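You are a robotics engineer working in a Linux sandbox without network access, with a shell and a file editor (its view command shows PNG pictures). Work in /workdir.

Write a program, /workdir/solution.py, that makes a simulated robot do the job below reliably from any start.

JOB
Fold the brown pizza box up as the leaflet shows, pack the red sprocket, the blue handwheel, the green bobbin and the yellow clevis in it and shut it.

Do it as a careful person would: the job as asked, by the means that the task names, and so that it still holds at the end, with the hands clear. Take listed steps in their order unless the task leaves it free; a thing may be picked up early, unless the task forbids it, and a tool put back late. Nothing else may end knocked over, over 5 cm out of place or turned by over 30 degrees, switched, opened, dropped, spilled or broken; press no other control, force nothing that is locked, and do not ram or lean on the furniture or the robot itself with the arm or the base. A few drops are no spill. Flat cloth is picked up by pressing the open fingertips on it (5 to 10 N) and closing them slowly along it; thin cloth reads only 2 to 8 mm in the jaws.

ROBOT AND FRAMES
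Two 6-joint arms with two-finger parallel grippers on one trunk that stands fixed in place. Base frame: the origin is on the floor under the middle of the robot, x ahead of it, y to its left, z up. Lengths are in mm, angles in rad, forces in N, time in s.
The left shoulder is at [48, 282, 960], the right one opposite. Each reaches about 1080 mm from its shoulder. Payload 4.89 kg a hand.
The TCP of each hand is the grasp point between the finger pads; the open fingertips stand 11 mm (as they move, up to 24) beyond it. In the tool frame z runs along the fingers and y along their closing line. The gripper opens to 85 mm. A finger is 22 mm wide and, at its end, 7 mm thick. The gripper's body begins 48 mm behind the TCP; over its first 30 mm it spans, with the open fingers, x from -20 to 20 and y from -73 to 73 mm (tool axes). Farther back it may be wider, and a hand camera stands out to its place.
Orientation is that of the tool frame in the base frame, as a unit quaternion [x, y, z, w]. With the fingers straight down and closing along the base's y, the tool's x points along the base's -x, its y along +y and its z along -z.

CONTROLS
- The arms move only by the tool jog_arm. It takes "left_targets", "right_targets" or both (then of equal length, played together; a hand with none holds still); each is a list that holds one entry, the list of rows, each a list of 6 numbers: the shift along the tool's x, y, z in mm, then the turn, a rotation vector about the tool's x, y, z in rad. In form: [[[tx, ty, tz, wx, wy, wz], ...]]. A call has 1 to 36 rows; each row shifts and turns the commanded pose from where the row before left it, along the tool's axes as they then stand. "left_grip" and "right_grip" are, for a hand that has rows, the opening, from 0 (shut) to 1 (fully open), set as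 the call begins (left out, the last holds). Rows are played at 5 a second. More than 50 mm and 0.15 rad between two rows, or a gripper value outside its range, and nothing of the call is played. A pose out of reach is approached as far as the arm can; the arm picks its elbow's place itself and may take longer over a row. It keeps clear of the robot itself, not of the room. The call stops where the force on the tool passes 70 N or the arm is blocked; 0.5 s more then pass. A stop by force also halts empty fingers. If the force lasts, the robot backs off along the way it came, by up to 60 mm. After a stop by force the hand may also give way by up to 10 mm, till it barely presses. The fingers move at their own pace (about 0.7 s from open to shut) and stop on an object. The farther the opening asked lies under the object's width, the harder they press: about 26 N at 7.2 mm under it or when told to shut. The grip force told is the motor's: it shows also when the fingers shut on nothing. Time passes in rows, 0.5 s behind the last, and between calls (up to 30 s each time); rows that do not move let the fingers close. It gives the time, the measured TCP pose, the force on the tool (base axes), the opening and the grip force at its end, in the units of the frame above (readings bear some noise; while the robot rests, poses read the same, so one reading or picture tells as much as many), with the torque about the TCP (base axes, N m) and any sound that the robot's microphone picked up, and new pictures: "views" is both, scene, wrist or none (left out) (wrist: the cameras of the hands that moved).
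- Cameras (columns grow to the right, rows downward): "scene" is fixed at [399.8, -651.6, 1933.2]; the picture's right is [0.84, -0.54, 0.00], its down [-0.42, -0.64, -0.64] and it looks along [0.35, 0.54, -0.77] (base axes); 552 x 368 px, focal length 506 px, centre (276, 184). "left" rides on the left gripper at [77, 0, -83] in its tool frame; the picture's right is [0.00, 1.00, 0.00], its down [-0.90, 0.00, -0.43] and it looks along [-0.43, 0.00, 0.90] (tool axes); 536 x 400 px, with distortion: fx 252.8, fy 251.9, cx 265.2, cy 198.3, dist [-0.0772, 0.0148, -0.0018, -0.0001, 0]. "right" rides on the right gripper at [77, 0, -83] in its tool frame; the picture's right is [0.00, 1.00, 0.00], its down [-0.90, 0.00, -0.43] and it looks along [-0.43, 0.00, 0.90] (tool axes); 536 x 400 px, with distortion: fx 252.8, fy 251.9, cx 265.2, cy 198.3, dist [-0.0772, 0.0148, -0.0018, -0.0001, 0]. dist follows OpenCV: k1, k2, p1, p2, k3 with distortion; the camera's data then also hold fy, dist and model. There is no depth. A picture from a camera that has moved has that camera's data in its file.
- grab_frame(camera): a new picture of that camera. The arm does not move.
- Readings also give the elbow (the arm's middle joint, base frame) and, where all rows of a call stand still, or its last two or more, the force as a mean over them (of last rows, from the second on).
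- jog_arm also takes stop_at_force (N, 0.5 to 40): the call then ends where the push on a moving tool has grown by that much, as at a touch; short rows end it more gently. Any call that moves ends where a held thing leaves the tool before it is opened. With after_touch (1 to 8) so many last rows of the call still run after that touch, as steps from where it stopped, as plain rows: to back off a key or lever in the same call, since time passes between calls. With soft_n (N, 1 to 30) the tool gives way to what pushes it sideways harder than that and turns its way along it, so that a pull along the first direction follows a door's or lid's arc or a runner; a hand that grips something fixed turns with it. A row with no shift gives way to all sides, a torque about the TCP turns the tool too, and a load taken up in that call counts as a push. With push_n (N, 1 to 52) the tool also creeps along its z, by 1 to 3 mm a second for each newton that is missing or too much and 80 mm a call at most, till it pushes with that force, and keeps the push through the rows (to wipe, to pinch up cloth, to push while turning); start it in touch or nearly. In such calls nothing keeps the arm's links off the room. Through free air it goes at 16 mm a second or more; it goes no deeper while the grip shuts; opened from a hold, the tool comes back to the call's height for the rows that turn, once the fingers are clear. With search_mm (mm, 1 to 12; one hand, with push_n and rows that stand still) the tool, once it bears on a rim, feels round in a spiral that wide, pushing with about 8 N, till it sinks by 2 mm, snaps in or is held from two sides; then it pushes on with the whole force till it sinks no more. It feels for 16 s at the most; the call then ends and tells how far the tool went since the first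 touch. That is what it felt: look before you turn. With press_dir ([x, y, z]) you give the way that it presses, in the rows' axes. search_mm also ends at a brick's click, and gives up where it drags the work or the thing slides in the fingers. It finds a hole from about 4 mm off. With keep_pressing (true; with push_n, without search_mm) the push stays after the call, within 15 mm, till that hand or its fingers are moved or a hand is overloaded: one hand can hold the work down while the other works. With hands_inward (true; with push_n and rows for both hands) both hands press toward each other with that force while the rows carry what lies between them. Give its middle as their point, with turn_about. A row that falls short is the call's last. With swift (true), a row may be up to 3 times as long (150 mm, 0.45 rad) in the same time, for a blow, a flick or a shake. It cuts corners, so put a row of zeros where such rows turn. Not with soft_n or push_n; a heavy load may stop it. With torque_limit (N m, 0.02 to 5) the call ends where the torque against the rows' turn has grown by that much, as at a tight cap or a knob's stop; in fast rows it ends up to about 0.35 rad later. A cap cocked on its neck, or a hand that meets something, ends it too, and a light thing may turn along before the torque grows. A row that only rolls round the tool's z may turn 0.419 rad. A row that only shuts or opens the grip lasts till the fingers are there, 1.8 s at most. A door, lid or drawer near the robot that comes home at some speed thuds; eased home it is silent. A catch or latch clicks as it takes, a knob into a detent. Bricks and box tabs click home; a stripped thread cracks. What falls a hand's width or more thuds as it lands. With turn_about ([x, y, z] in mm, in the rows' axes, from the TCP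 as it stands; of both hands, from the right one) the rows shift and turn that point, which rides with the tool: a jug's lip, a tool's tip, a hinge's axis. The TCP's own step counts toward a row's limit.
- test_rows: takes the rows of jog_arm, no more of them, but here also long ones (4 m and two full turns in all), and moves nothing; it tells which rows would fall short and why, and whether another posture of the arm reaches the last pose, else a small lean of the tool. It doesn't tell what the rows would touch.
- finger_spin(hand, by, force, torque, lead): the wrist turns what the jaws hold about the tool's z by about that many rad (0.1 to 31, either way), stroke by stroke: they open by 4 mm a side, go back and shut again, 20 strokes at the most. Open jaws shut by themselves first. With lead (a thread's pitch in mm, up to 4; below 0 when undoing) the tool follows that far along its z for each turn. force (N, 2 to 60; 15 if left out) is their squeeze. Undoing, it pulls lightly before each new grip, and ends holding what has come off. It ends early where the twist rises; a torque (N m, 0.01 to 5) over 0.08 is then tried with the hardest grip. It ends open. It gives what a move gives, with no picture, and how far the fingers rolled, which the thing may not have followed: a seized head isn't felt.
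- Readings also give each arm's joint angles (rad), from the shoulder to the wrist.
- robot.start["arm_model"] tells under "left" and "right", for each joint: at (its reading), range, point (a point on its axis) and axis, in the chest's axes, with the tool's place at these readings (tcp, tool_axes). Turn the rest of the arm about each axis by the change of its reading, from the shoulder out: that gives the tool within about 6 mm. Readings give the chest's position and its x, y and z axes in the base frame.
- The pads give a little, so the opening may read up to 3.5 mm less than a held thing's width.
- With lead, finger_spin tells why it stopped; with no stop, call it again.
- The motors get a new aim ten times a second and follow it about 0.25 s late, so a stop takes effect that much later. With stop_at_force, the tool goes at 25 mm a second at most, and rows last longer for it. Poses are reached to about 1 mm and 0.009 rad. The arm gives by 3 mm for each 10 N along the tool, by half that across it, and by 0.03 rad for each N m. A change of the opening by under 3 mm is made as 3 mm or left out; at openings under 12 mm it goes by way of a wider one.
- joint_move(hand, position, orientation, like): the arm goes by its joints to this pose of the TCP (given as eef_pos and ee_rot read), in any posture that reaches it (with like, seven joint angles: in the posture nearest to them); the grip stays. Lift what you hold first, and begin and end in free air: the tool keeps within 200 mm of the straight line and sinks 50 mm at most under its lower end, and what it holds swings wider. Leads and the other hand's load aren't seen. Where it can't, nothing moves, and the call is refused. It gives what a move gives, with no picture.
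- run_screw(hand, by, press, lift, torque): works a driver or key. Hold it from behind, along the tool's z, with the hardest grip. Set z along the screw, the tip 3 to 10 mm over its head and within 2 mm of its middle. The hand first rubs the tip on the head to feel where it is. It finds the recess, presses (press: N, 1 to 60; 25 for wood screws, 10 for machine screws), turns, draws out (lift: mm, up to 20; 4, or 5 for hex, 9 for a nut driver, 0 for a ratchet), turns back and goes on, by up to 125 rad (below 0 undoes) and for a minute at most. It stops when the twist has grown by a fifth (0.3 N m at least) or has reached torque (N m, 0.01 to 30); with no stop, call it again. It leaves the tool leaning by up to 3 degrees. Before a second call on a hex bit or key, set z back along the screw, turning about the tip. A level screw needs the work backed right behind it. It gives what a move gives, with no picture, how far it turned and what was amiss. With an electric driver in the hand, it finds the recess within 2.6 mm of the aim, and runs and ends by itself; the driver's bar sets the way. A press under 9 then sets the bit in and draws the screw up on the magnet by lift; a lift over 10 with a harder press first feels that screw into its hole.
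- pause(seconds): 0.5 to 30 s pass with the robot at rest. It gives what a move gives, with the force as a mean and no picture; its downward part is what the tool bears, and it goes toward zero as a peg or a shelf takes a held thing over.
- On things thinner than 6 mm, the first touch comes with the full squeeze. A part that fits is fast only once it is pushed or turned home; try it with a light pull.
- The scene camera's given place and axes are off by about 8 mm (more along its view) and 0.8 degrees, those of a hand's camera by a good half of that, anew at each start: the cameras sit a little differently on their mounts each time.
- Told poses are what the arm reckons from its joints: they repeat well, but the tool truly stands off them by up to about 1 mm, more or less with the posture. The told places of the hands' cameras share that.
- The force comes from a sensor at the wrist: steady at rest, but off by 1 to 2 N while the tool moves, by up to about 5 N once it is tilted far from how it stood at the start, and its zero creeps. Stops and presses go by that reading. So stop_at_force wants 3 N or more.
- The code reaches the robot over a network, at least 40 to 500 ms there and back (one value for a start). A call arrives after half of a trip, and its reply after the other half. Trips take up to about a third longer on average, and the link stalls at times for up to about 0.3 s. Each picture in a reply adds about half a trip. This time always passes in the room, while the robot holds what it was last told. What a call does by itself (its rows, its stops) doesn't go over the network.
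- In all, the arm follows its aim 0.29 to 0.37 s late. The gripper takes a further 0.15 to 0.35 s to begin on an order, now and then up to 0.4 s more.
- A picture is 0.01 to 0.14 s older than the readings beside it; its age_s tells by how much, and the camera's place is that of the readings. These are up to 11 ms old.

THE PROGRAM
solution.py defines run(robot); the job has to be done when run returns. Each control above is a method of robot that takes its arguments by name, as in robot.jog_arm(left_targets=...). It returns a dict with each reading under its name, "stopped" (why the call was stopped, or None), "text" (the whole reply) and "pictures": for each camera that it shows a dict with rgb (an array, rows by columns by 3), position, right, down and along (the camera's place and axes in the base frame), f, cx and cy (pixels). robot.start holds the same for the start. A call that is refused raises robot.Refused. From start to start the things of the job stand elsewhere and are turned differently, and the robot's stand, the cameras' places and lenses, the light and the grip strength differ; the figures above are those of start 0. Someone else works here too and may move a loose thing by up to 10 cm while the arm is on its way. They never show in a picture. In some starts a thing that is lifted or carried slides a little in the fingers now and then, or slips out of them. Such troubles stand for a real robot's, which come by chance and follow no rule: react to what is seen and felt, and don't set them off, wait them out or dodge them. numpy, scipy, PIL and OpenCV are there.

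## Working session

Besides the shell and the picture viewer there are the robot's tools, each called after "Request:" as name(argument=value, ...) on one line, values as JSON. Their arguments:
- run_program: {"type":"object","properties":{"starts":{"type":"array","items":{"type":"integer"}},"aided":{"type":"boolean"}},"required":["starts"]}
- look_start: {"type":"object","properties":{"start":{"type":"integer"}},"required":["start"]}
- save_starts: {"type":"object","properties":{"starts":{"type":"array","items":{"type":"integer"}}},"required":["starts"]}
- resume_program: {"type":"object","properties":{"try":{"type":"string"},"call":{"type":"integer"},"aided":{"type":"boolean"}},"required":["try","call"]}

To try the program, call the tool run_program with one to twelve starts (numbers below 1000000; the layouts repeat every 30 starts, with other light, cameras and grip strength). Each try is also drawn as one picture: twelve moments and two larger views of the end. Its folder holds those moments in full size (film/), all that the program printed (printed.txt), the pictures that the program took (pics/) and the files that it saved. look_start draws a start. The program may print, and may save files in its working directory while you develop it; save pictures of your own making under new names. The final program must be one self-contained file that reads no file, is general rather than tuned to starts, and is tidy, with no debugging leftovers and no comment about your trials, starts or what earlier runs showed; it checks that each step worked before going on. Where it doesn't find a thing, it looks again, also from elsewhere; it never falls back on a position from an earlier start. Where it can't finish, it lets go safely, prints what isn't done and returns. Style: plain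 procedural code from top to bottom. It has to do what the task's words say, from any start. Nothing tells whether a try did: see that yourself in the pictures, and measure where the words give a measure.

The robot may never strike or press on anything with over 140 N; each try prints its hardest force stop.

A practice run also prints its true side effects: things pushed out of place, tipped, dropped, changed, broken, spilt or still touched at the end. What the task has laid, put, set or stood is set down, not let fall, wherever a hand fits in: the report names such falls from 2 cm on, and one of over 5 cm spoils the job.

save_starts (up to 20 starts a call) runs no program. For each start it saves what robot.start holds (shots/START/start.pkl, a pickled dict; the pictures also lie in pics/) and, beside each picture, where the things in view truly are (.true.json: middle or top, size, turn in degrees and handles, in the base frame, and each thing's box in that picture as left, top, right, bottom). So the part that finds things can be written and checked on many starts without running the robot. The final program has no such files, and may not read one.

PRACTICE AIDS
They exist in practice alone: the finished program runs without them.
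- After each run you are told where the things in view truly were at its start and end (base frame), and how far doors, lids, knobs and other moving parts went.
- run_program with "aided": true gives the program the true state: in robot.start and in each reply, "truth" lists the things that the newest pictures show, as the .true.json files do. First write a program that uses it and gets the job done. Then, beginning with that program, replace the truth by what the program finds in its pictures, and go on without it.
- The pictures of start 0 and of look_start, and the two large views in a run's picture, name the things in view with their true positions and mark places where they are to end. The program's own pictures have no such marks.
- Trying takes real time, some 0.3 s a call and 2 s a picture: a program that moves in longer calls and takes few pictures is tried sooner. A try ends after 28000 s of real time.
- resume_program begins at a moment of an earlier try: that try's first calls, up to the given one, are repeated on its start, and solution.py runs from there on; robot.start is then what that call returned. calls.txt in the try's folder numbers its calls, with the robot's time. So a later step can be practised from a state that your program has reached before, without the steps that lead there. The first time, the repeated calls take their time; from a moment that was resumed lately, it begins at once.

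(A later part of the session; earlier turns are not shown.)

```bash
cd /workdir/src && cat d_steps.py
```

```text
# ---------------------------------------------------------------- bringing the blank to the table's edge

def feel_table():
    """Touch the table's front edge and its top with the right hand, away from the blank and the parts."""
    def room(y):
        spots = [(x, y) for x in range(520, 760, 20)]
        return min([distance_from_blank(p, S['c'], S['yaw']) for p in spots] +
                   [np.linalg.norm(part[:2] - p) - 25 for part in S['parts'].values() for p in spots])
    y = max(range(-300, 120, 10), key=lambda y: min(room(y), 60) - abs(y + 150) / 100)
    toward = S['B'][0]
    travel({'right': (np.array([500, y, S['table'] + 14]), FINGERS_DOWN)}, grip={'right': 0})
    touch('right', toward * 230)
    S['edge'] = fingertip('right')[0] + 11
    move({'right': [shifted('right', -15 * toward), shifted('right', 30 * UP - 15 * toward), shifted('right', 30 * UP + 28 * toward)]})
    touch('right', -40 * UP, 3)
    S['table'] = fingertip('right')[2]
    set_box(*S['c'][:2], S['yaw'])


def clear_way(places):
    """Whether the blank keeps off the parts at all of these places (x, y, yaw)."""
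    return all(distance_from_blank(part, place, place[2]) > 45 for part in S['parts'].values() for place in places)


def turning_place():
    """The nearest place along the table's edge at which the blank can be turned without meeting a part."""
    x, yaws = S['edge'] + OVERHANG, S['yaw'] + wrap(90 - S['yaw']) * np.linspace(0, 1, 20)
    for y in range(170, 460, 10):
        if clear_way([(x, y, yaw) for yaw in yaws]):
            break
    return x, y


def working_place():
    x = S['edge'] + OVERHANG
    beside = [part[1] for part in S['parts'].values() if part[0] < x + 240]
    return x, max([170] + [y + 200 for y in beside])


def drag(goal):
    """Slide the box over the table under the left hand's fingertips."""
    way = in_box([*goal, S['table']])
    spot = np.array([0, 30., 25])
    R = min((reaching('left', p, -UP, -S['B'][0])[1] for p in (spot, spot + way)), key=lambda R: -R[2, 2])
    travel({'left': (world(spot) - R @ TIP, R)}, grip={'left': 0})
    touch('left', [0, 0, -40])
    move({'left': S['aim']['left']}, rest=2, push_n=14, press_dir=downward('left'))
    move({'left': shifted('left', way * 1.05)}, 8, push_n=14, press_dir=downward('left'))


def swing():
    """Turn the blank's lid toward the robot: one hand pins the floor, the other pushes a wing's edge."""
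    turn = wrap(90 - S['yaw'])
    pusher = 'left' if turn > 0 else 'right'
    s = SIDE[pusher]

    def beside_wing(angle, x, z):
        Q = turned(UP, angle)
        return reaching(pusher, Q @ [s * x, 255, z], -UP, Q @ [0, 1, 0], (0, 0, 24))
    pin = reaching(OTHER[pusher], [0, 0, 25], unit(from_shoulder(OTHER[pusher], S['c'])) @ S['B'] * tan(15) - UP, -S['B'][0])
    travel({OTHER[pusher]: pin, pusher: beside_wing(0, 152, 25)}, grip={h: 0 for h in HANDS})
    press(OTHER[pusher], 8)
    over_table = world([s * 152, 255, 0])[0] > S['edge'] + 15
    if over_table:
        touch(pusher, [0, 0, -35])
    else:
        move({pusher: beside_wing(0, 152, -18)}, 10)
    angles = np.linspace(0, turn, int(abs(turn) / 3) + 2)
    if over_table:
        move({pusher: [beside_wing(a, 132.3, in_box(fingertip(pusher))[2]) for a in angles]}, 20, push_n=3, press_dir=downward(pusher))
    else:
        move({pusher: [beside_wing(a, 132.3, -18) for a in angles]}, 20)
    move({pusher: shifted(pusher, turned(UP, turn) @ [s * 20, 0, 0])})


# ---------------------------------------------------------------- folding the tray

def buckle_sides():
    """Squeeze the flat sides' edges between both hands, so that the sides rise off the table."""
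    point, level = (-11, 0, 20), {h: 0 for h in HANDS}

    def both(path):
        return {h: [at([SIDE[h] * x, 0, z + level[h]], -UP, [SIDE[h], 0, 0], point) for x, z in path] for h in HANDS}
    travel({h: way[0] for h, way in both([(150, 12)]).items()}, grip={h: 60 for h in HANDS})
    for h in HANDS:
        touch(h, [0, 0, -20], 3)
        level[h] = in_box(fingertip(h, point))[2]
        lift([h], 4)
    arc = [(91.5 + 49 * cos(a) - squeeze, 49 * sin(a) * (1 - a / 170))
           for a, squeeze in [(10, 9), (18, 8), (28, 6), (38, 4), (50, 2), (60, 2)]]
    move(both([(147, .2), (138, .2), (137, 3), (131.5, 3.5)] + arc), 1.5)
    move(both([(150, 22)]), 6, rest=1)
    S['fold'].update({'left side': 20, 'right side': 20})


def fold_side(h):
    """Push a side far past upright and hold it there, so that it springs back to upright."""
    s, point = SIDE[h], (-11, 0, 24)

    def finger(x, z, lean=0):
        return reaching(h, [s * x, -10, z], [-s * sin(lean), 0, -cos(lean)], [s, 0, 0], point)

    def on_side(a):
        lean = np.clip(a - 70, 0, 20)
        gap = 1.5 + 22 * max(0, sin(a - 180 + lean))
        return finger(91.5 + 38 * cos(a) + gap * sin(a), 1.5 + 38 * sin(a) - gap * cos(a), lean)
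    hold_down(OTHER[h], [-s * 25, -30, CARD], 25, 10 if s > 0 else 0)
    travel({h: finger(150, 5)}, grip={h: 0})
    move({h: [finger(137, 6), finger(130, 17), finger(120, 27)] + [on_side(a) for a in [*range(60, 146, 10), 146]]}, 6)
    wait(7)
    move({h: [on_side(a) for a in range(146, 65, -15)] + [finger(118, 45), finger(118, 100)]}, 15)
    S['fold'][h + ' side'] = 82


def fold_ear(side, end):
    """Lead an ear round its crease with a fingertip, far past square, and hold it there."""
    s, e = SIDE[side], 1 if end == 'back' else -1
    h = side if end == 'back' else 'left'

    def on_ear(a, z=10):
        along, out = np.array([-s * sin(a), e * cos(a), 0]), np.array([s * cos(a), e * sin(a), 0])
        return reaching(h, [s * 91.5, e * 93.2, z] + 44 * along + 1.5 * out, -UP - tan(6) * out, e * out, (-11 * e, 0, 24))
    if end == 'back':
        hold_down(OTHER[h], [-s * 25, -30, CARD], 25, 10 if s > 0 else 0)
    else:
        hold_down('right', [-10, 30, CARD], 15, 30)
    travel({h: on_ear(-32)}, grip={h: 0})
    move({h: [on_ear(a) for a in [*range(-20, 146, 10), 146]]}, 8)
    wait(5)
    move({h: [on_ear(a) for a in range(146, 60, -10)] + [on_ear(62), on_ear(62, 80)]}, 15)
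    S['fold']['%s %s ear' % (side, end)] = 85


def square_sides():
    """Nudge both sides upright again; folding the ears has pulled them outward."""
    def both(x):
        return {h: reaching(h, [SIDE[h] * x, 20, 30], -UP, [SIDE[h], 0, 0], (-11, 0, 20)) for h in HANDS}
    travel(both(130), grip={h: 34 for h in HANDS})
    move(both(92), 6, rest=8)
    move(both(115), 6)
    S['fold'].update({'left side': 82, 'right side': 82})


def raise_front():
    """Tip the blank over the table's edge, get a finger under its front and fold the front wall up."""
    def finger(p):
        return reaching('left', p, [-sin(55), 0, -cos(55)], [-cos(55), 0, sin(55)], (11, 0, 24))

    def under_front(a, r=82):
        along, up = np.array([0, -cos(a), sin(a)]), np.array([0, sin(a), cos(a)])
        return finger([70, -96.5, 1.5] + r * along - up * (1.5 + 17 * cos(a) ** 2 + 7 * sin(a)))
    behind = in_box([S['edge'], S['c'][1], 0])[1] + 113
    travel({'right': at([0, behind, 15], [tan(15), 0, -1], [0, 1, 0]), 'left': finger([115, -165, 23])}, grip={h: 0 for h in HANDS})
    move({'right': shifted('right', [0, -3, -46])}, 4, rest=2)
    move({'left': shifted('left', [-45, 0, 0])}, 8)
    move({'right': shifted('right', [0, 3, 46])}, 5)
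    hold_down('right', [10, 42, CARD], 20, 22, [0, 1, 0])
    move({'left': [under_front(a) for a in range(30, 91, 6)]}, 8)
    wait(5)
    move({'left': [under_front(a) for a in range(90, 39, -10)] + [under_front(40, 120), finger([150, -160, 130])]}, 15)
    S['fold']['front'] = 50


def knee(front):
    """The crease of the inner wall, with the front wall at this angle."""
    return np.array([12, -96.5 - 49 * cos(front) - 6.7 * cos(front + 8), 1.5 + 49 * sin(front) + 6.7 * sin(front + 8)])


def pinch(h):
    """Shut the fingers on a panel."""
    set_grip(h, 0)
    if opening(h) < CARD / 2:
        raise Trouble('the %s hand missed the card' % h)


def curl_front():
    """Pinch the inner wall and bend it over toward the tray."""
    def on_inner(front, tilt, r=17):
        along = np.array([0, sin(tilt), cos(tilt)])
        return at(knee(front) + r * along, -along, [1, 0, 0])
    hold_down('right', [-34, 10, CARD], 33, 8)
    front = S['fold']['front']
    outside = [12, -115 - 103.5 * cos(front), min(66, 103.5 * sin(front) - 15)]
    travel({'left': reaching('left', outside, -UP, [1, 0, 0], (0, 42.5, 11))}, grip={'left': 85})
    move({'left': on_inner(90, 0)}, 8)
    pinch('left')
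    move({'left': [on_inner(*k) for k in [(80, 3), (70, 7), (60, 15), (54, 25), (52, 38), (52, 52)]]}, 4, .08)
    wait(5)
    move({'left': [on_inner(52, 30), on_inner(54, 10)]}, 6)
    set_grip('left', 45)
    move({'left': on_inner(54, 10, 75)})
    S['fold'].update(front=52, top=5, inner=46)


def lock_front():
    """Roll the inner wall down into the tray, then press on the wall's top and pinch it until its tabs click."""
    def hand(p, point=(0, -22.5, 22)):
        return reaching('left', p, -UP, [1, 0, 0], point)

    def on_inner(tilt):
        along, out, extra = np.array([0, sin(tilt), cos(tilt)]), np.array([0, -cos(tilt), sin(tilt)]), 7 * (tilt < 90)
        return hand(knee(86) + (34 + extra) * along + 1.5 * out - [0, extra, 0])

    def astride(width, y, z):
        return hand([12, y, z], (0, max(width, 10) / 2, 23))
    hold_down('right', [-34, 10, CARD], 33, 8)
    travel({'left': hand([12, -150, 115])}, grip={'left': 45})
    move({'left': hand([12, -150, 80])}, 15)
    move({'left': [hand([12, -110, 82]), hand([12, -85, 82]), on_inner(65)]}, 6)
    move({'left': [on_inner(tilt) for tilt in (75, 85, 95, 105, 115, 124)]}, 4)
    for width, y, z in ((33, -103, 33), (24, -100, 25), (19, -99, 20)):
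        move({'left': astride(width, y, z)}, 2, grip={'left': width}, rest=1)
    lift(['right'], 70)
    travel({'right': reaching('right', [-45, -92, 72], [tan(30), -tan(5), -1], [0, 1, 0])}, 80)
    press('right', 28)
    S['heard'] = ''
    for width in (14, 0):
        move({'left': astride(width, -98.5, 20)}, grip={'left': width}, rest=5)
    S['locked'] = 'click' in S['heard']
    set_grip('left', 30)
    S['fold'].update({'front': 90, 'top': 82, 'inner': 97, 'left side': 89, 'right side': 89, 'left front ear': 90, 'right front ear': 90})


# ---------------------------------------------------------------- folding the lid

def through(pose_at, keys, step=7):
    """The poses along a line through these sets of angles."""
    poses = []
    for a, b in zip(np.array(keys, float), np.array(keys[1:], float)):
        n = int(max(np.abs(b - a).max(), abs((b - a).sum())) / step) + 1
        poses += [pose_at(*(a + (b - a) * u)) for u in np.arange(1, n + 1) / n]
    return poses


def raise_back():
    """Lift the overhanging lid from below until the back wall stands."""
    def under_lid(a, x=107, r=118, lower=0):
        along, up = np.array([0, cos(a), sin(a)]), np.array([0, -sin(a), cos(a)])
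        p = [x, 96.5, 1.5] + r * along - up * (1.5 + lower + 17 * cos(a) ** 2 + 7 * sin(a))
        return at(p, [-sin(48), 0, -cos(48)], [-cos(48), 0, sin(48)], (11, 0, 24))
    hold_down('right', [0, -25, CARD], 25, 0)
    travel({'left': under_lid(-4, 150, lower=10)}, grip={'left': 0})
    move({'left': [under_lid(-4, lower=10)] + [under_lid(a) for a in range(0, 91, 6)]}, 12)
    wait(4)
    move({'left': [under_lid(a) for a in range(90, 19, -10)] + [under_lid(18, 160)]}, 20)
    S['fold'].update(back=34, lid=0)


def fold_by_pinch(h, name, spot, out, camera, bent, rest):
    """Pinch a panel at spot, coming from the direction out (both on the flat blank), and bend it far past square.

    bent and rest are the angles of back wall, lid and this panel at the height of the bend and when it is let go.
    """
    def holding(back, lid, angle, away=0):
        R, t = folded({'back': back, 'lid': lid, name: angle})[name]
        return at(R @ (np.array([*spot, CARD / 2]) + away * np.array([*out, 0])) + t, -R @ [*out, 0], R @ [*camera, 0])
    now = (S['fold']['back'], S['fold']['lid'], S['fold'][name])
    hold_down(OTHER[h], [0, -26, CARD], 25, 0)
    travel({h: holding(*now, 55)}, 260, {h: 85})
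    move({h: holding(*now, -7)}, 15)
    move({h: holding(*now)}, grip={h: 25}, rest=2)
    pinch(h)
    move({h: through(holding, [now, bent])}, 25)
    wait(6)
    move({h: through(holding, [bent, rest])}, 25)
    set_grip(h, 25)
    move({h: holding(*rest, 75)}, 20)
    S['fold'].update({'back': 33, 'lid': 0, name: 68})


def fold_wing(h):
    s = SIDE[h]
    fold_by_pinch(h, h + ' wing', (s * 106, 255), (s * cos(38), sin(38)), (-s, 0), (40, 8, 118), (38, 3, 70))


def fold_flap():
    fold_by_pinch('right', 'flap', (-20, 345), (-sin(25), cos(25)), (-1, 0), (24, 2, 118), (32, 2, 68))
```

```bash
cd /workdir/src && cat e_pack.py f_shut.py g_main.py z_truth.py fake.py
```

```text
# ---------------------------------------------------------------- packing

def slanted(p, heading, lean, width):
    """The pose of the right hand, camera uppermost, whose pads hold a part that stands at p."""
    d = np.array([cos(heading), sin(heading), 0])
    R = frame(d * sin(lean) - UP * cos(lean), d)
    return p + UP * (3 + 11 * sin(lean) + 9 * cos(lean)) - R[:, 2] * (tip_length(width) - 9), R


def pack(name):
    h = 'right'
    long, short, high, spot = PARTS[name][:4]
    part = S['parts'][name]
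    p, q = np.r_[part[:2], S['table']], world([*spot, CARD])
    down = bearing(h, q) - 22
    options = []
    for off in [*range(-105, -14, 5), *range(20, 60, 5)]:
        heading = bearing(h, p) + off
        turn = (heading - part[2] + 45) % 180 - 45
        width = short if turn < 45 else long
        askew = abs((turn + 45) % 90 - 45) * (long != short)
        for lean in range(0, 46, 3):
            if max(stretch(h, slanted(p, heading, lean, width)), stretch(h, slanted(q + 80 * UP, down, lean, width))) < STRETCH:
                options.append((lean + 2 * askew + .05 * abs(off + 30) + 10 * (off > 0) + 5 * (width > short), heading, lean, width))
                break
    _, heading, lean, width = min(options)
    P = slanted(p, heading, lean, width)
    travel({h: moved(P, 60 * UP)}, grip={h: width + 24})
    move({h: P}, 12)
    set_grip(h, 0)
    if opening(h) < 10:
        raise Trouble('missed')
    Q = slanted(q, down, lean, width)
    move({h: [moved(P, 75 * UP), moved(Q, 75 * UP), moved(Q, 12 * UP)]}, 25)
    move({h: moved(Q, -6 * UP)}, 3, stop_at_force=3)
    set_grip(h, width + 12)
    move({h: moved(Q, 90 * UP)}, 15)


# ---------------------------------------------------------------- shutting

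def fingertip_corners(y, z):
    return np.array([(x, y + np.sign(y) * thick, z) for x in (-11, 11) for thick in (0, 7)])


def fork(back, lid, gap, width, depth, lean):
    """The open left hand with its inner finger on the lid's outside, depth from the lid's front, and its outer
    finger in the direction gap from there: position, rotation and the outer fingertip's corners (box frame)."""
    Q, t = folded({'back': back, 'lid': lid})['lid']
    slope = max(back + lid, 90 - lean)
    outside = np.array([0, sin(slope), -cos(slope)])
    spot = Q @ [0, PANELS['flap'][1][1], 0] + t - depth * np.array([0, cos(slope), sin(slope)])
    y, z = unit(gap), np.array([0, -sin(lean), -cos(lean)])
    z = unit(z - y * (z @ y))
    R = np.column_stack([np.cross(y, z), y, z])
    inner = fingertip_corners(-width / 2, tip_length(width)) @ R.T
    p = spot - inner[(inner @ outside).argmin()]
    return p, R, p + fingertip_corners(width / 2, tip_length(width)) @ R.T


def lower_lid():
    """Bring the lid over the tray and lower it with both wings pushed in, so that they slide inside the sides."""
    def at_wings(back, lid, out):
        slope = back + lid
        p, R, corners = fork(back, lid, [79, -23, -19], 85, np.interp(slope, [40, 110, 122, 158], [18, 30, 32, 50]),
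                             np.interp(slope, [30, 90], [15, 0]))
        x, y, z = corners[corners[:, 0].argmin()]
        return {'left': (world(p + [81.5 + out - x, 0, 0]), S['B'] @ R),
                'right': reaching('right', [-84.5 - out, y, z], [tan(15), 0, -1], [-1, 0, 0], (-11, 0, 24))}

    def both(keys):
        return {h: [at_wings(*key)[h] for key in keys] for h in HANDS}
    start = (min(S['fold']['back'] - 10, 88), S['fold']['lid'])
    hold_down('right', [-50, -93, 50], 22, 0, force=18)
    travel({'left': moved(at_wings(*start, 24)['left'], [0, 25, 0])}, 270, {'left': 85})
    keys = [start] + [key for key in [(60, 4), (88, 12)] if sum(key) > sum(start)] + [(91, 31)]
    move({'left': through(lambda back, lid: at_wings(back, lid, 24)['left'], keys)}, 20, rest=1)
    wait(5)
    lift(['right'], 30)
    beside = at_wings(91, 31, 35)['right']
    move({'right': [shifted('right', [-70, 0, 40]), moved(beside, [-20, 0, 0]), beside]}, 25)
    move(both([(91, 31, 24), (91, 31, 0)]), 4, rest=2)
    move(both([(91, lid, 0) for lid in range(38, 69, 6)]), 6, rest=2)
    move(both([(91, 68, 16)]), 4, rest=2)
    S['fold'].update({'back': 90, 'lid': 65, 'left wing': 87, 'right wing': 87, 'left back ear': 90, 'right back ear': 90})


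def tuck_flap():
    """With the right hand behind the box, push the flap in and lower the lid until the flap is inside the front wall."""
    def behind(y):
        return reaching('right', [-10, y, 36], [tan(5), -tan(15), -1], [0, 1, 0], (-11, 0, 11))

    def at_flap(lid, out, up=0):
        p, R, corners = fork(90, lid, [56, -36, -22], 70, 25, -2)
        x, y, _ = corners[corners[:, 1].argmax()]
        return world(p + [52 - x, 96.5 - 183 * sin(lid) - out - y, up]), S['B'] @ R
    travel({'right': behind(115), 'left': at_flap(S['fold']['lid'], 25, 25)}, grip={'right': 85, 'left': 70})
    move({'right': behind(95)}, 4)
    set_box(*world([0, -3, 0])[:2], S['yaw'])
    move({'left': at_flap(71, 22)}, 5, rest=1)
    move({'left': at_flap(71, 0)}, 4, rest=1)
    move({'left': [at_flap(lid, 0) for lid in (75, 78, 81)]}, 3, rest=1)
    move({'left': [at_flap(81, 12, 3), at_flap(81, 12, 45)]}, 6)
    move({'right': behind(115)}, 10)
    S['fold'].update(lid=81, flap=95)


def press_lid():
    """Press the lid flush: the fingertips lie across its front edge and end on the front wall."""
    travel({'left': reaching('left', [0, -84, 100], -UP, [0, 1, 0])}, grip={'left': 0})
    move({'left': shifted('left', [0, 0, -52])}, 3, stop_at_force=7)
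    S['flush'] = in_box(fingertip('left'))[2] < 55.5
    wait(5)
    S['fold'].update(lid=90, flap=91)


# ---------------------------------------------------------------- the job

def let_go():
    """After trouble: open a hand that pinches the card and draw it back."""
    take_stand(HANDS)
    for h in HANDS:
        if 1.5 < opening(h) < 12:
            set_grip(h, 30)
        p, R = S['aim'][h]
        move({h: (p - 30 * R[:, 2], R)}, 10)


def attempt(what, action, done, tries=3):
    """Do a step and look at the result, again if need be."""
    for _ in range(tries):
        try:
            action()
        except Trouble as trouble:
            print('Trouble while %s: %s' % (what, trouble))
            let_go()
        withdraw()
        look(what)
        if done():
            return
    raise Trouble(what + ' did not work')


def bent(least, *names):
    return lambda: all(S['fold'][name] > least for name in names)


def bring_to(place):
    def there():
        return np.linalg.norm(S['c'][:2] - place) < 7
    if not there():
        attempt('sliding the box', lambda: drag(place), there, 4)


def place_blank():
    bring_to(turning_place())
    attempt('turning the blank', swing, lambda: abs(wrap(S['yaw'] - 90)) < 5)
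    bring_to(working_place())


def fold_tray():
    attempt('lifting the sides', buckle_sides, bent(10, 'left side', 'right side'))
    for h in HANDS:
        attempt('folding the %s side' % h, lambda: fold_side(h), bent(70, h + ' side'))
    for end in ('back', 'front'):
        for h in HANDS:
            attempt('folding the %s %s ear' % (h, end), lambda: fold_ear(h, end), bent(70, '%s %s ear' % (h, end)))
    attempt('squaring the sides', square_sides, bent(74, 'left side', 'right side'))
    attempt('raising the front wall', raise_front, bent(35, 'front'))
    attempt('bending the inner wall', curl_front, bent(30, 'inner'))
    attempt('locking the front wall', lock_front, lambda: S['locked'])


def fold_lid():
    attempt('raising the back wall', raise_back, bent(18, 'back'))
    bring_to((max(S['c'][0], 745), S['c'][1]))
    for h in HANDS:
        attempt('folding the %s wing' % h, lambda: fold_wing(h), bent(55, h + ' wing'))
    attempt('folding the flap', fold_flap, bent(55, 'flap'))


def pack_parts():
    for name in PARTS:
        attempt('packing the ' + name, lambda: pack(name), lambda: np.abs(in_box([*S['parts'][name][:2], 0])[:2]).max() < 70)


def shut_box():
    attempt('lowering the lid', lower_lid, bent(55, 'lid'))
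    attempt('tucking the flap in', tuck_flap, bent(77, 'lid'))
    attempt('pressing the lid home', press_lid, lambda: S['flush'] and S['fold']['lid'] > 86)


def run(robot):
    S.update(robot=robot, heard='', table=740., fold={name: 0. for name in PANELS}, parts={}, carrying=False)
    note(robot.start)
    S['aim'] = {h: measured(h) for h in HANDS}
    try:
        survey()
        place_blank()
        calibrate()
        fold_tray()
        fold_lid()
        pack_parts()
        shut_box()
        print('The box is folded, packed and shut.')
    except Trouble as trouble:
        print('Not done: %s' % trouble)
# ---- dev: truth-based looking, saving the pictures
import pickle
np.set_printoptions(precision=1,suppress=True,linewidth=200)
TN={'wall top':'top','inner wall':'inner','front wall':'front','back wall':'back','lid':'lid','lid flap':'flap'}
for a,b in (('right','left'),('left','right')):
    for k,v in (('side','side'),('front ear','front ear'),('back ear','back ear'),('lid wing','wing')): TN[a+' '+k]=b+' '+v
D={'n':0,'truth':{},'fold':{},'box':None}
def shoot(cams,tag):
    out=[]; seen={}
    for c in cams:
        r=S['robot'].grab_frame(camera=c); p=dict(r['pictures'][c]); p['name']=c
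        if c in HANDS: p['tool']=measured(c)
        out.append(p); seen.update({t['name'].replace('brown pizza box ',''):t for t in r.get('truth') or []})
    D['truth'].update(seen); D['fold'].update({TN[k]:t['now'] for k,t in seen.items() if k in TN})
    if not hasattr(S['robot'],'arm'):
        pickle.dump(dict(pics=out,truth=dict(D['truth']),seen=list(seen),fold=dict(D['fold']),tag=tag,guess=dict(S['fold']),box=(*S.get('c',[0,0])[:2],S.get('yaw'))),open('look%02d.pkl'%D['n'],'wb'))
    D['n']+=1
    return seen
def look(tag='',cams=HANDS):
    seen=shoot(cams,tag); b=D['truth']['brown pizza box']; set_box(*b['centre'][:2],b['yaw'])
    new={TN[k]:t['now'] for k,t in seen.items() if k in TN}; old=D.get('shown',{}); S['fold'].update(new); D['shown']=dict(D['fold'])
    for n in PARTS:
        if n in D['truth']: S['parts'][n]=np.array([*D['truth'][n]['centre'][:2],D['truth'][n]['yaw']])
    print('%2d %4ds %s:'%(D['n']-1,S['reply']['time_s'],tag),b['centre'][:2],b['yaw'],{''.join(w[0] for w in k.split()) if ' ' in k else k:round(v) for k,v in new.items() if abs(v-old.get(k,0))>1.5})
def survey():
    set_box(800,200,90)
    goal={h:reaching(h,in_box([740,y,S['table']+330]),-UP,[0,1,0]) for h,y in (('left',300),('right',-180))}
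    travel(goal,300,{h:0 for h in HANDS}); look('survey',('scene','left','right'))
    feel_table(); print('edge',S['edge'],'table',S['table']); withdraw(); look('first')
def calibrate():
    for h in HANDS:
        for heading in (45,90):
            move({h:lookout(h,heading)},rest=2); shoot([h],'calib')
        move({h:lookout(h)})
"""Offline check of ../solution.py on the saved layouts: python fake.py [-v] start ..."""
import sys, inspect, json, glob, os, numpy as np
sys.path.insert(0,'/workdir/dev')
import importlib.util
sp=importlib.util.spec_from_file_location('old','/workdir/dev/fake.py'); old=importlib.util.module_from_spec(sp); sp.loader.exec_module(old)
from scipy.spatial.transform import Rotation as Rot
EDGES=json.load(open('/workdir/src/edges.json'))
class Fake(old.Fake):
    def __init__(s,n,edge=None):
        s.T={}
        for f in glob.glob(f'/workdir/shots/{n}/pics/*.true.json'):
            d=json.load(open(f))
            for t in (d if isinstance(d,list) else d.get('things',d)):
                if 'now' not in t: s.T[t['name']]=t
        old.Fake.__init__(s,edge or EDGES[str(n)],0)
    def reply(s,stopped=None):
        r=old.Fake.reply(s,stopped); r['truth']=list(s.T.values()); r['heard']='click'
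        for h in s.arm:
            if s.w[h]==0: r[h+'_grip_width']=getattr(s,'held',0)
        return r
    def jog_arm(s,**k):
        st=[f.function for f in inspect.stack(0)]; S=s.g['S']; fn=[f for f in st if f not in ('jog_arm','move','travel','<lambda>','attempt','lift','touch','press','set_grip','hold_down','pinch','fold_by_pinch')][0]
        s.held=2.9*('pinch' in st)+40*('pack' in st); what=[f.frame.f_locals['what'] for f in inspect.stack(0) if f.function=='attempt']
        L=s.log.setdefault((what[0] if what else '',fn),{'gap':999,'left':[9,0,0,0,999],'right':[9,0,0,0,999]})
        rows={h:k[h+'_targets'][0] for h in s.arm if h+'_targets' in k}
        for h in rows:
            if h+'_grip' in k: s.w[h]=85*k[h+'_grip']
        for i in range(len(next(iter(rows.values())))):
            s.n+=1; hit=False
            for h,r in rows.items():
                v=np.array(r[i]); p,R=s.pose[h]; assert np.linalg.norm(v[:3])<=50 and np.linalg.norm(v[3:])<=.15
                q=p+R@v[:3]; Q=R@Rot.from_rotvec(v[3:]).as_matrix()
                if 'stop_at_force' in k:
                    t=q+s.g['tip_length'](s.w[h])*Q[:,2]; floor=740 if fn in ('feel_table','buckle_sides') else 743 if (p+24*R[:,2])[2]<790 else 792
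                    if q[2]<p[2]-.5 and t[2]<floor+.01: q[2]+=floor-t[2]; hit=True
                    if fn=='feel_table' and t[2]<738 and t[0]+11>s.edge: q[0]=s.edge-11; hit=True
                s.pose[h]=(q,Q); a=s.arm[h]; a.ik(q,Q); m=np.minimum(a.q-a.rng[:,0],a.rng[:,1]-a.q); m=np.r_[m,abs(np.sin(a.q[4]))]
                if m.min()<L[h][0]: L[h][:2]=m.min(),m.argmin()+1
                L[h][2]=max(L[h][2],a.err); L[h][3]=max(L[h][3],a.jump)
            A,B=[s.arm[h].spheres(*s.pose[h],s.w[h]) for h in s.arm]
            L['gap']=min(L['gap'],(np.linalg.norm(A[:,None,:3]-B[None,:,:3],axis=2)-A[:,None,3]-B[None,:,3]).min())
            for h,C in (('left',A),('right',B)):
                if h in rows:
                    if fn=='withdraw' or 'travel' in st:
                        H=old.hand(s.w[h]); p,R=s.pose[h]; X=s.g['in_box'](p+H[:,:3]@R.T)
                        for nm,(Q,t) in s.g['folded'](S['fold']).items():
                            Y=(X-t)@Q; poly=np.array(s.g['PANELS'][nm][3]); lo,hi=poly.min(0),poly.max(0)
                            d=(np.linalg.norm(np.c_[np.maximum(0,np.maximum(lo-Y[:,:2],Y[:,:2]-hi)),Y[:,2]-1.5],axis=1)-H[:,3]-1.5).min()
                            if d<3: L.setdefault('box',{}); key=h[0]+':'+nm; L['box'][key]=min(L['box'].get(key,99),round(d))
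                    C=C[C[:,3]>6]; dx=np.maximum(0,s.edge-C[:,0]); dz=C[:,2]-740
                    leaf=(s.edge+360+0.3*np.clip(dz,0,300)-C[:,0])*.95+np.maximum(0,dz-300)+np.maximum(0,-250-C[:,1])
                    L[h][4]=min(L[h][4],(np.minimum(np.where(dz>0,np.hypot(dx,dz),dx),leaf)-C[:,3]).min())
            if hit: return s.reply('as much as was asked')
        return s.reply()
def check(n,every,edge=None):
    g={'print':lambda *a,**k:(print(*a) if str(a[0]).startswith(('Not','Trou')) else None)}; exec(open('/workdir/solution.py').read(),g); f=Fake(n,edge); f.g=g; S=g['S']; b=f.T['brown pizza box']
    def after(name,fn):
        o=g[name]
        def w(*a):
            r=o(*a); fn(*a); return r
        g[name]=w
    after('drag',lambda goal:b.update(centre=[*goal,741])); after('swing',lambda:b.update(yaw=90))
    after('pack',lambda n:f.T[n].update(centre=g['world']([*g['PARTS'][n][3],13])))
    os.chdir('/tmp'); g['run'](f); print('== start',n,'edge',f.edge,'box',np.round(b['centre'][:2]),'rows',f.n)
    for t,L in f.log.items():
        bad=L['gap']<20 or any(L[h][0]<.15 or L[h][2]>1 or L[h][3]>.5 or L[h][4]<12 for h in f.arm) or 'box' in L
        if bad or every: print('  ',*t,'gap %d'%L['gap'],*['%s j%d %.2f err %.0f jump %.2f room %d;'%(h[0],L[h][1],L[h][0],L[h][2],L[h][3],L[h][4]) for h in f.arm if L[h][0]<9],L.get('box',''))
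if __name__=='__main__':
    a=sys.argv[1:]
    for x in a:
        if x!='-v': check(int(x.split(':')[0]),'-v' in a,float(x.split(':')[1]) if ':' in x else None)
```

```bash
cd /workdir && cat dev/fake.py dev/survey.py dev/rect.py dev/mont.py dev/pr.sh; cat dev/ops1.py; ls runs | tail -5; cat shots/0/pics/000_scene.true.json | head -c 2500
```

```text
"""Offline kinematic checker: python fake.py edge y0 [file]  -> joint limits, reach, hand-hand clearance per calling function."""
import sys, pickle, inspect, numpy as np
from scipy.spatial.transform import Rotation as Rot
START=pickle.load(open('/workdir/shots/0/start.pkl','rb')); CH=np.array([0,0,960.])
IDX=[0,1,3,4,5,6]
class Arm:
    def __init__(s,h):
        m=START['arm_model'][h]; s.q0=np.array(m['at'])[IDX]; s.q=s.q0.copy(); s.P=np.array(m['point'])[IDX]+CH; s.A=np.array(m['axis'])[IDX]
        s.A/=np.linalg.norm(s.A,axis=1)[:,None]; s.rng=np.array(m['range'])[IDX]; s.t=np.array(m['tcp'])+CH; s.R0=np.array(m['tool_axes']).T
    def fk(s,q):
        R=np.eye(3); t=np.zeros(3); P=[]; A=[]
        for p,a,d in zip(s.P,s.A,q-s.q0):
            P.append(R@p+t); A.append(R@a); Q=Rot.from_rotvec(a*d).as_matrix(); t=R@(p-Q@p)+t; R=R@Q
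        return R@s.t+t,R@s.R0,np.array(P),np.array(A)
    def ik(s,p,R):
        q=s.q.copy()
        for i in range(25):
            t,Q,P,A=s.fk(q); e=np.r_[(p-t)/300,Rot.from_matrix(R@Q.T).as_rotvec()]
            if np.linalg.norm(e)<2e-4: break
            J=np.vstack([np.cross(A,t-P).T/300,A.T]); q+=np.clip(J.T@np.linalg.solve(J@J.T+1e-4*np.eye(6),e),-.3,.3)
        s.jump=np.abs(q-s.q).max(); s.q=q; s.err=np.linalg.norm(e)*300; s.JP,s.JA=P,A
    def spheres(s,p,R,w):
        P,A=s.JP,s.JA; C=[]
        def cap(a,b,r):
            for u in np.linspace(0,1,int(np.linalg.norm(b-a)/(r*.6))+2): C.append(np.r_[a+(b-a)*u,r])
        cap(P[1],P[2]-A[1]*((P[2]-P[1])@A[1]),62); cap(P[2],P[3],46); d=(P[4]-P[3])/np.linalg.norm(P[4]-P[3]); cap(P[3]-20*d,P[4],44)
        W=p-242*R[:,2]; d=(W-P[4])/np.linalg.norm(W-P[4]); cap(P[4]-20*d,W,42); cap(W-20*R[:,2],p-115*R[:,2],42)
        H=hand(w); return np.vstack([C,np.c_[p+H[:,:3]@R.T,H[:,3]]])
def hand(w):
    H=[]; t=24-13*(w/85)**2.7
    def cap(a,b,r):
        a,b=np.array(a,float),np.array(b,float)
        for u in np.linspace(0,1,int(np.linalg.norm(b-a)/(r*.8))+2): H.append(np.r_[a+(b-a)*u,r])
    k=np.array([56+12*w/85,-58-8*w/85])
    for g in (1,-1):
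        for x in (-7,0,7):
            cap([x,g*(w/2+3.7),t-3.7],[x,g*(w/2+4),t-35],3.9); cap([x*.8,g*(w/2+8),t-22],[x*.8,g*(w/2+12),t-40],5)
            cap([x*.9,g*(w/2+16),t-43],[x*.9,g*k[0],k[1]],7)
        for x in (-13,13): cap([x,g*(w/2+10),t-44],[x,g*13,-72],6.5)
        cap([0,g*k[0],k[1]],[0,g*32,-82],9)
    cap([0,-15,-78],[0,15,-78],24); cap([0,0,-105],[0,0,-112],38)
    cap([40,0,-108],[85,0,-95],7); cap([84,-6,-94],[84,6,-94],19); cap([-45,-6,-92],[-45,6,-108],18)
    return np.array(H)
class Fake:
    class Refused(Exception): pass
    def __init__(s,edge,y0,yaw=90):
        s.edge=edge; s.box=[edge+117,y0,741]; s.yaw=yaw; s.arm={h:Arm(h) for h in ('left','right')}; s.w={h:85. for h in s.arm}; s.pose={}; s.log={}; s.n=0
        for h,g in (('left',1),('right',-1)):
            t=np.array([520,g*400,994.]); a=s.arm[h]
            for u in np.linspace(0,1,8): a.ik(a.t+(t-a.t)*u,a.R0)
            s.pose[h]=(t,np.diag([-1.,1,-1]))
        s.start=s.reply()
    def reply(s,stopped=None):
        r={'stopped':stopped,'text':'','truth':[{'name':'brown pizza box','centre':s.box,'yaw':s.yaw,'tilt':0}]+[{'name':n,'centre':np.array([s.edge+x,y,750]),'yaw':65} for n,x,y in (('red sprocket',350,-289),('blue handwheel',60,-170),('green bobbin',200,-400),('yellow clevis',330,-100))],'time_s':s.n*.2}
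        for h,(p,R) in s.pose.items():
            r[h+'_eef_pos']=p.copy(); r[h+'_ee_rot']=Rot.from_matrix(R).as_quat(); r[h+'_force']=np.zeros(3); r[h+'_wrist_torque']=np.zeros(3); r[h+'_grip_width']=s.w[h]; r[h+'_finger_force']=0; r[h+'_joint angles']=np.insert(s.arm[h].q,2,0)
        return r
    def grab_frame(s,camera): r=s.reply(); r['pictures']={camera:{'rgb':np.zeros((4,4,3),np.uint8)}}; return r
    def pause(s,seconds): s.n+=seconds*5; return s.reply()
    def jog_arm(s,**k):
        st=[f for f in inspect.stack(0)]; i=[f.function for f in st].index('run'); tag=(st[i].lineno,st[i-1].function,st[i].frame.f_lasti)
        L=s.log.setdefault(tag,{'gap':999,'left':[9,0,0,0,999],'right':[9,0,0,0,999]})
        rows={h:k[h+'_targets'][0] for h in s.arm if h+'_targets' in k}
        for h in rows:
            if h+'_grip' in k: s.w[h]=85*k[h+'_grip']
        for i in range(len(next(iter(rows.values())))):
            s.n+=1
            for h,r in rows.items():
                v=np.array(r[i]); p,R=s.pose[h]; assert np.linalg.norm(v[:3])<=50 and np.linalg.norm(v[3:])<=.15
                q=p+R@v[:3]; Q=R@Rot.from_rotvec(v[3:]).as_matrix()
                if 'stop_at_force' in k and q[2]<p[2]-.5 and (q+24*Q[:,2])[2]<743: q[2]+=743-(q+24*Q[:,2])[2]; s.pose[h]=(q,Q); return s.reply('as much as was asked')
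                s.pose[h]=(q,Q); a=s.arm[h]; a.ik(q,Q); m=np.minimum(a.q-a.rng[:,0],a.rng[:,1]-a.q); m=np.r_[m,abs(np.sin(a.q[4]))]
                if m.min()<L[h][0]: L[h][:2]=m.min(),m.argmin()+1
                L[h][2]=max(L[h][2],a.err); L[h][3]=max(L[h][3],a.jump)
            A,B=[s.arm[h].spheres(*s.pose[h],s.w[h]) for h in s.arm]
            L['gap']=min(L['gap'],(np.linalg.norm(A[:,None,:3]-B[None,:,:3],axis=2)-A[:,None,3]-B[None,:,3]).min())
            for h,C in (('left',A),('right',B)):
                if h in rows:
                    S=s.g['S']; H=hand(s.w[h]); H=H[H[:,2]<-12]; p,R=s.pose[h]; X=(p+H[:,:3]@R.T-S['c'])@S['B']; G=s.g['folded'](S['fold'])
                    for nm,(Q,t) in G.items():
                        Y=(X-t)@Q; poly=np.array(s.g['BLANK'][nm][3],np.float32); lo,hi=poly.min(0),poly.max(0)
                        d=np.linalg.norm(np.c_[np.maximum(0,np.maximum(lo-Y[:,:2],Y[:,:2]-hi)),Y[:,2]-1.5],axis=1)-H[:,3]-1.5
                        if d.min()<12: L.setdefault('box',{}); key=h[0]+':'+nm; L['box'][key]=min(L['box'].get(key,99),round(d.min()))
                C=C[C[:,3]>6]; dx=np.maximum(0,s.edge-C[:,0]); dz=C[:,2]-740
                leaf=(s.edge+360+0.3*np.clip(dz,0,300)-C[:,0])*.95+np.maximum(0,dz-300)
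                L[h][4]=min(L[h][4],(np.minimum(np.where(dz>0,np.hypot(dx,dz),dx),leaf)-C[:,3]).min())
        return s.reply()
def check(edge,y0,file='/workdir/solution.py',yaw=90,every=False):
    g={'print':lambda *a,**k:None}; exec(open(file).read(),g); f=Fake(edge,y0,yaw); f.g=g
    import os; os.chdir('/tmp'); g['run'](f); print('== edge',edge,'y0',y0,'rows',f.n)
    for t,L in f.log.items():
        bad=L['gap']<30 or any(L[h][0]<.25 or L[h][2]>1 or L[h][3]>.5 or L[h][4]<12 for h in f.arm)
        if bad or every: print(t[0],t[1],'gap %d'%L['gap'],*['%s j%d %.2f err %.0f jump %.2f room %d;'%(h[0],L[h][1],L[h][0],L[h][2],L[h][3],L[h][4]) for h in f.arm if L[h][0]<9],L.get('box',''),'<<<' if bad else '')
if __name__=='__main__':
    a=sys.argv[1:]; every='-v' in a; a=[x for x in a if x!='-v']
    for i in range(0,len(a),2): check(float(a[i]),float(a[i+1]),every=every)
import numpy as np, cv2, pickle,sys
from rect import project
ims=[]
for s in range(30):
    p=pickle.load(open(f'../shots/{s}/start.pkl','rb'))['pictures']['scene']
    X,Y=np.meshgrid(np.arange(1250,450,-4.),np.arange(800,-500,-4.),indexing='ij')
    uv=project(p,np.stack([X,Y,0*X+740],-1)).astype(np.float32)
    im=cv2.remap(p['rgb'][:,:,::-1].copy(),uv[...,0],uv[...,1],cv2.INTER_LINEAR)
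    for x in (600,700,1000,1100): im[(1250-x)//4,::4]=(255,0,0)
    im[::4,200]=(255,0,0)
    cv2.putText(im,str(s),(2,14),0,.5,(0,0,255),2); ims.append(im)
cv2.imwrite('/tmp/a.png',np.vstack([np.hstack(ims[i*5:i*5+5]) for i in range(6)]))
import numpy as np, cv2, pickle
def project(p,X):
    C=np.array([p['right'],p['down'],p['along']]); x=(X-p['position'])@C.T
    a,b=x[...,0]/x[...,2],x[...,1]/x[...,2]
    k1,k2,p1,p2,k3=p.get('dist',np.zeros(5)); r=a*a+b*b; g=1+k1*r+k2*r*r+k3*r**3
    return np.stack([p['cx']+p['f']*(a*g+2*p1*a*b+p2*(r+2*a*a)),p['cy']+p.get('fy',p['f'])*(b*g+p1*(r+2*b*b)+2*p2*a*b)],-1)
if __name__=='__main__':
    y=np.radians(21); B=np.array([[np.cos(y),-np.sin(y),0],[np.sin(y),np.cos(y),0],[0,0,1]]); c=np.array([828,106,743.])
    sc=2.6; ims=[]
    for n in ['top1','top2']:
        p=pickle.load(open(f'runs/003_start0/{n}.pkl','rb'))
        Y,X=np.meshgrid(np.arange(-220,390,1/sc),np.arange(-155,30,1/sc))
        uv=project(p,np.stack([X,Y,0*X],-1)@B.T+c).astype(np.float32)
        im=cv2.remap(p['rgb'][:,:,::-1].copy(),uv[...,0],uv[...,1],cv2.INTER_CUBIC)
        for v in range(-200,390,50): cv2.line(im,(int((v+220)*sc),0),(int((v+220)*sc),2000),(255,0,0),1); cv2.putText(im,str(v),(int((v+220)*sc),12),0,.5,(0,0,255))
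        for v in range(-150,30,50): cv2.line(im,(0,int((v+155)*sc)),(2000,int((v+155)*sc)),(255,0,0),1)
        ims.append(im)
    cv2.imwrite('/tmp/a.png',np.vstack(ims))
    im=cv2.imread('runs/003_start0/leaf.png')[60:320,95:445]; cv2.imwrite('/tmp/b.png',cv2.resize(im,None,fx=4,fy=4,interpolation=cv2.INTER_CUBIC))
import sys
from PIL import Image, ImageDraw
# usage: mont.py out cols scale files...
out,cols,sc=sys.argv[1],int(sys.argv[2]),float(sys.argv[3]); fs=sys.argv[4:]
ims=[Image.open(f).convert('RGB') for f in fs]
w=int(max(i.width for i in ims)*sc); h=int(max(i.height for i in ims)*sc)
W=Image.new('RGB',(w*cols,h*((len(ims)+cols-1)//cols)))
for k,i in enumerate(ims):
    i=i.resize((int(i.width*sc),int(i.height*sc)),Image.LANCZOS); ImageDraw.Draw(i).text((3,3),fs[k].split('/')[-1],fill=(255,0,0)); W.paste(i,(w*(k%cols),h*(k//cols)))
W.save(out)
#!/bin/bash
# compact print of the newest run, dropping the named angle keys
d=$(ls -d /workdir/runs/* | tail -1); python3 - "$d/printed.txt" "$@" <<'P'
import sys,re
for l in open(sys.argv[1]):
    for k in sys.argv[2:]: l=re.sub(r"'%s': -?[\d.]+,? ?"%k,'',l)
    print(l.replace("'",'').rstrip()[:200])
P
def drag(h,goal):
    for i in range(3):
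        d=np.r_[goal,S['z']]-S['c']
        if np.linalg.norm(d)<8: return
        a=S['c']+S['B']@[0,20,0]; Ra,Rb=leaning(h,a),leaning(h,a+d); R=Ra if Ra[2,2]>Rb[2,2] else Rb
        travel(height=60,**{h:(a+[0,0,25]-R@[0,0,24],R)},grip={h:0})
        move(**{h:shift(h,[0,0,-40])},stop_at_force=4)
        move(**{h:S['cmd'][h]},hold=2,push_n=14,press_dir=pdir(h,-UP))
        move(**{h:shift(h,S['B'].T@d*1.05)},step=8,push_n=14,press_dir=pdir(h,-UP))
        rise(h,by=40); locate('drag')
def swing(edge):
    turn=(90-S['yaw']+180)%360-180; sg=np.sign(turn); pusher='left' if sg>0 else 'right'; pin=OTHER[pusher]
    R=leaning(pin,S['c'],15); c,y0=S['c'].copy(),S['yaw']
    def at(a,x,z): return wtip(c+rot(UP,y0+a)@[sg*x,255,z],-UP,rot(UP,(a-turn)*1.0)@[-1,0,0])
    travel(**{pin:(c+[0,0,25]-R@[0,0,24],R),pusher:at(0,150,20)},grip={pin:0,pusher:0})
    holddown(pin,8)
    move(**{pusher:shift(pusher,[0,0,-30])},stop_at_force=3)
    move(**{pusher:[at(a,132.3,0) for a in np.linspace(0,turn,int(abs(turn)/3)+1)]},step=20,push_n=3,press_dir=[0,0,1]); log('swung',pusher)
    move(**{pusher:shift(pusher,[0,0,0])},hold=1)
    p,R=S['cmd'][pusher]; move(**{pusher:[(p+[0,SIDE[pusher]*20,0],R),(p+[0,SIDE[pusher]*20,120],R)]})
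    rise(pin); locate('swing')
025_start0
026_start0
027_start0
028_start0
029_start0
{"time_s": 0.0, "things": [{"name": "brown pizza box", "centre": [828.0, 106.0, 741.0], "size": [183.0, 193.0, 3.0], "yaw": 21.0, "tilt": 0, "foot_top_z": [740.0, 743.0], "box": [211, 190, 301, 263]}, {"name": "red sprocket", "centre": [967.0, -289.0, 750.0], "size": [50.0, 50.0, 21.0], "yaw": 73.0, "tilt": 0, "foot_top_z": [740.0, 761.0], "box": [372, 293, 393, 313]}, {"name": "brown pizza box inside", "top": [828.0, 107.0, 743.0], "size": [156.0, 156.0], "yaw": 21.0}, {"name": "blue handwheel", "centre": [742.0, -170.0, 751.0], "size": [47.0, 47.0, 22.0], "yaw": 142.0, "tilt": 0, "foot_top_z": [740.0, 762.0], "box": [276, 300, 295, 321]}, {"name": "green bobbin", "centre": [941.0, -170.0, 752.0], "size": [40.0, 38.0, 24.0], "yaw": -124.0, "tilt": 0, "foot_top_z": [740.0, 764.0], "box": [338, 264, 354, 281]}, {"name": "yellow clevis", "centre": [814.0, -189.0, 750.0], "size": [47.0, 26.0, 20.0], "yaw": 65.0, "tilt": 0, "foot_top_z": [740.0, 760.0], "box": [306, 292, 319, 312]}, {"name": "brown pizza box left back ear", "centre": [677.0, 177.0, 741.0], "handles": [[678.0, 200.0, 741.0]], "moves": "turns", "axis": [0.93, 0.36, 0.0], "pivot": [686.0, 151.0, 741.0], "now": 0.0, "shut_open": [90.0, 0.0], "box": [189, 222, 211, 241]}, {"name": "brown pizza box left lid wing", "centre": [643.0, 292.0, 741.0], "handles": [[626.0, 298.0, 741.0]], "moves": "turns", "axis": [-0.36, 0.93, 0.0], "pivot": [662.0, 296.0, 741.0], "now": 0.0, "shut_open": [90.0, 0.0], "box": [150, 194, 197, 223]}, {"name": "brown pizza box back wall", "centre": [785.0, 219.0, 741.0], "moves": "turns", "axis": [0.93, 0.36, 0.0], "pivot": [794.0, 196.0, 741.0], "now": -0.0, "shut_open": [90.0, 0.0], "box": [198, 183, 249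, 230]}, {"name": "brown pizza box lid", "centre": [743.0, 327.0, 741.0], "moves": "turns", "axis": [0.93, 0.36, 0.0], "pivot": [776.0, 242.0, 741.0], "now": 0.0, "shut_open": [90.0, 0.0], "box": [154, 164, 235, 221]}, {"name": "brown pizza box left side", "centre": [720.0, 64.0, 741.0], "moves": "turns", "axis": [-0.36, 0.93, 0.0], "pivot": [743.0, 73.0, 741.0], "now": 0.0, "shut_open": [90.0, 0.0], "box": [201, 230, 264, 275]}, {"name": "brown pizza box lid flap", "centre": [703.0, 431.0, 741.0], "handles": [[699.0, 443.0, 741.0]], "moves": "turns", "axis": [0.93, 0.36, 0.0], "pivot": [710.0, 412.0, 741.0], "now": 0.0, "shut_open": [90.0, 0.0], "box": [149, 157, 186, 192]}, {"name": "brown pizza box right lid wing", "centre": [841.0, 368.0, 741.0], "handles": [[850.0, 384.
```

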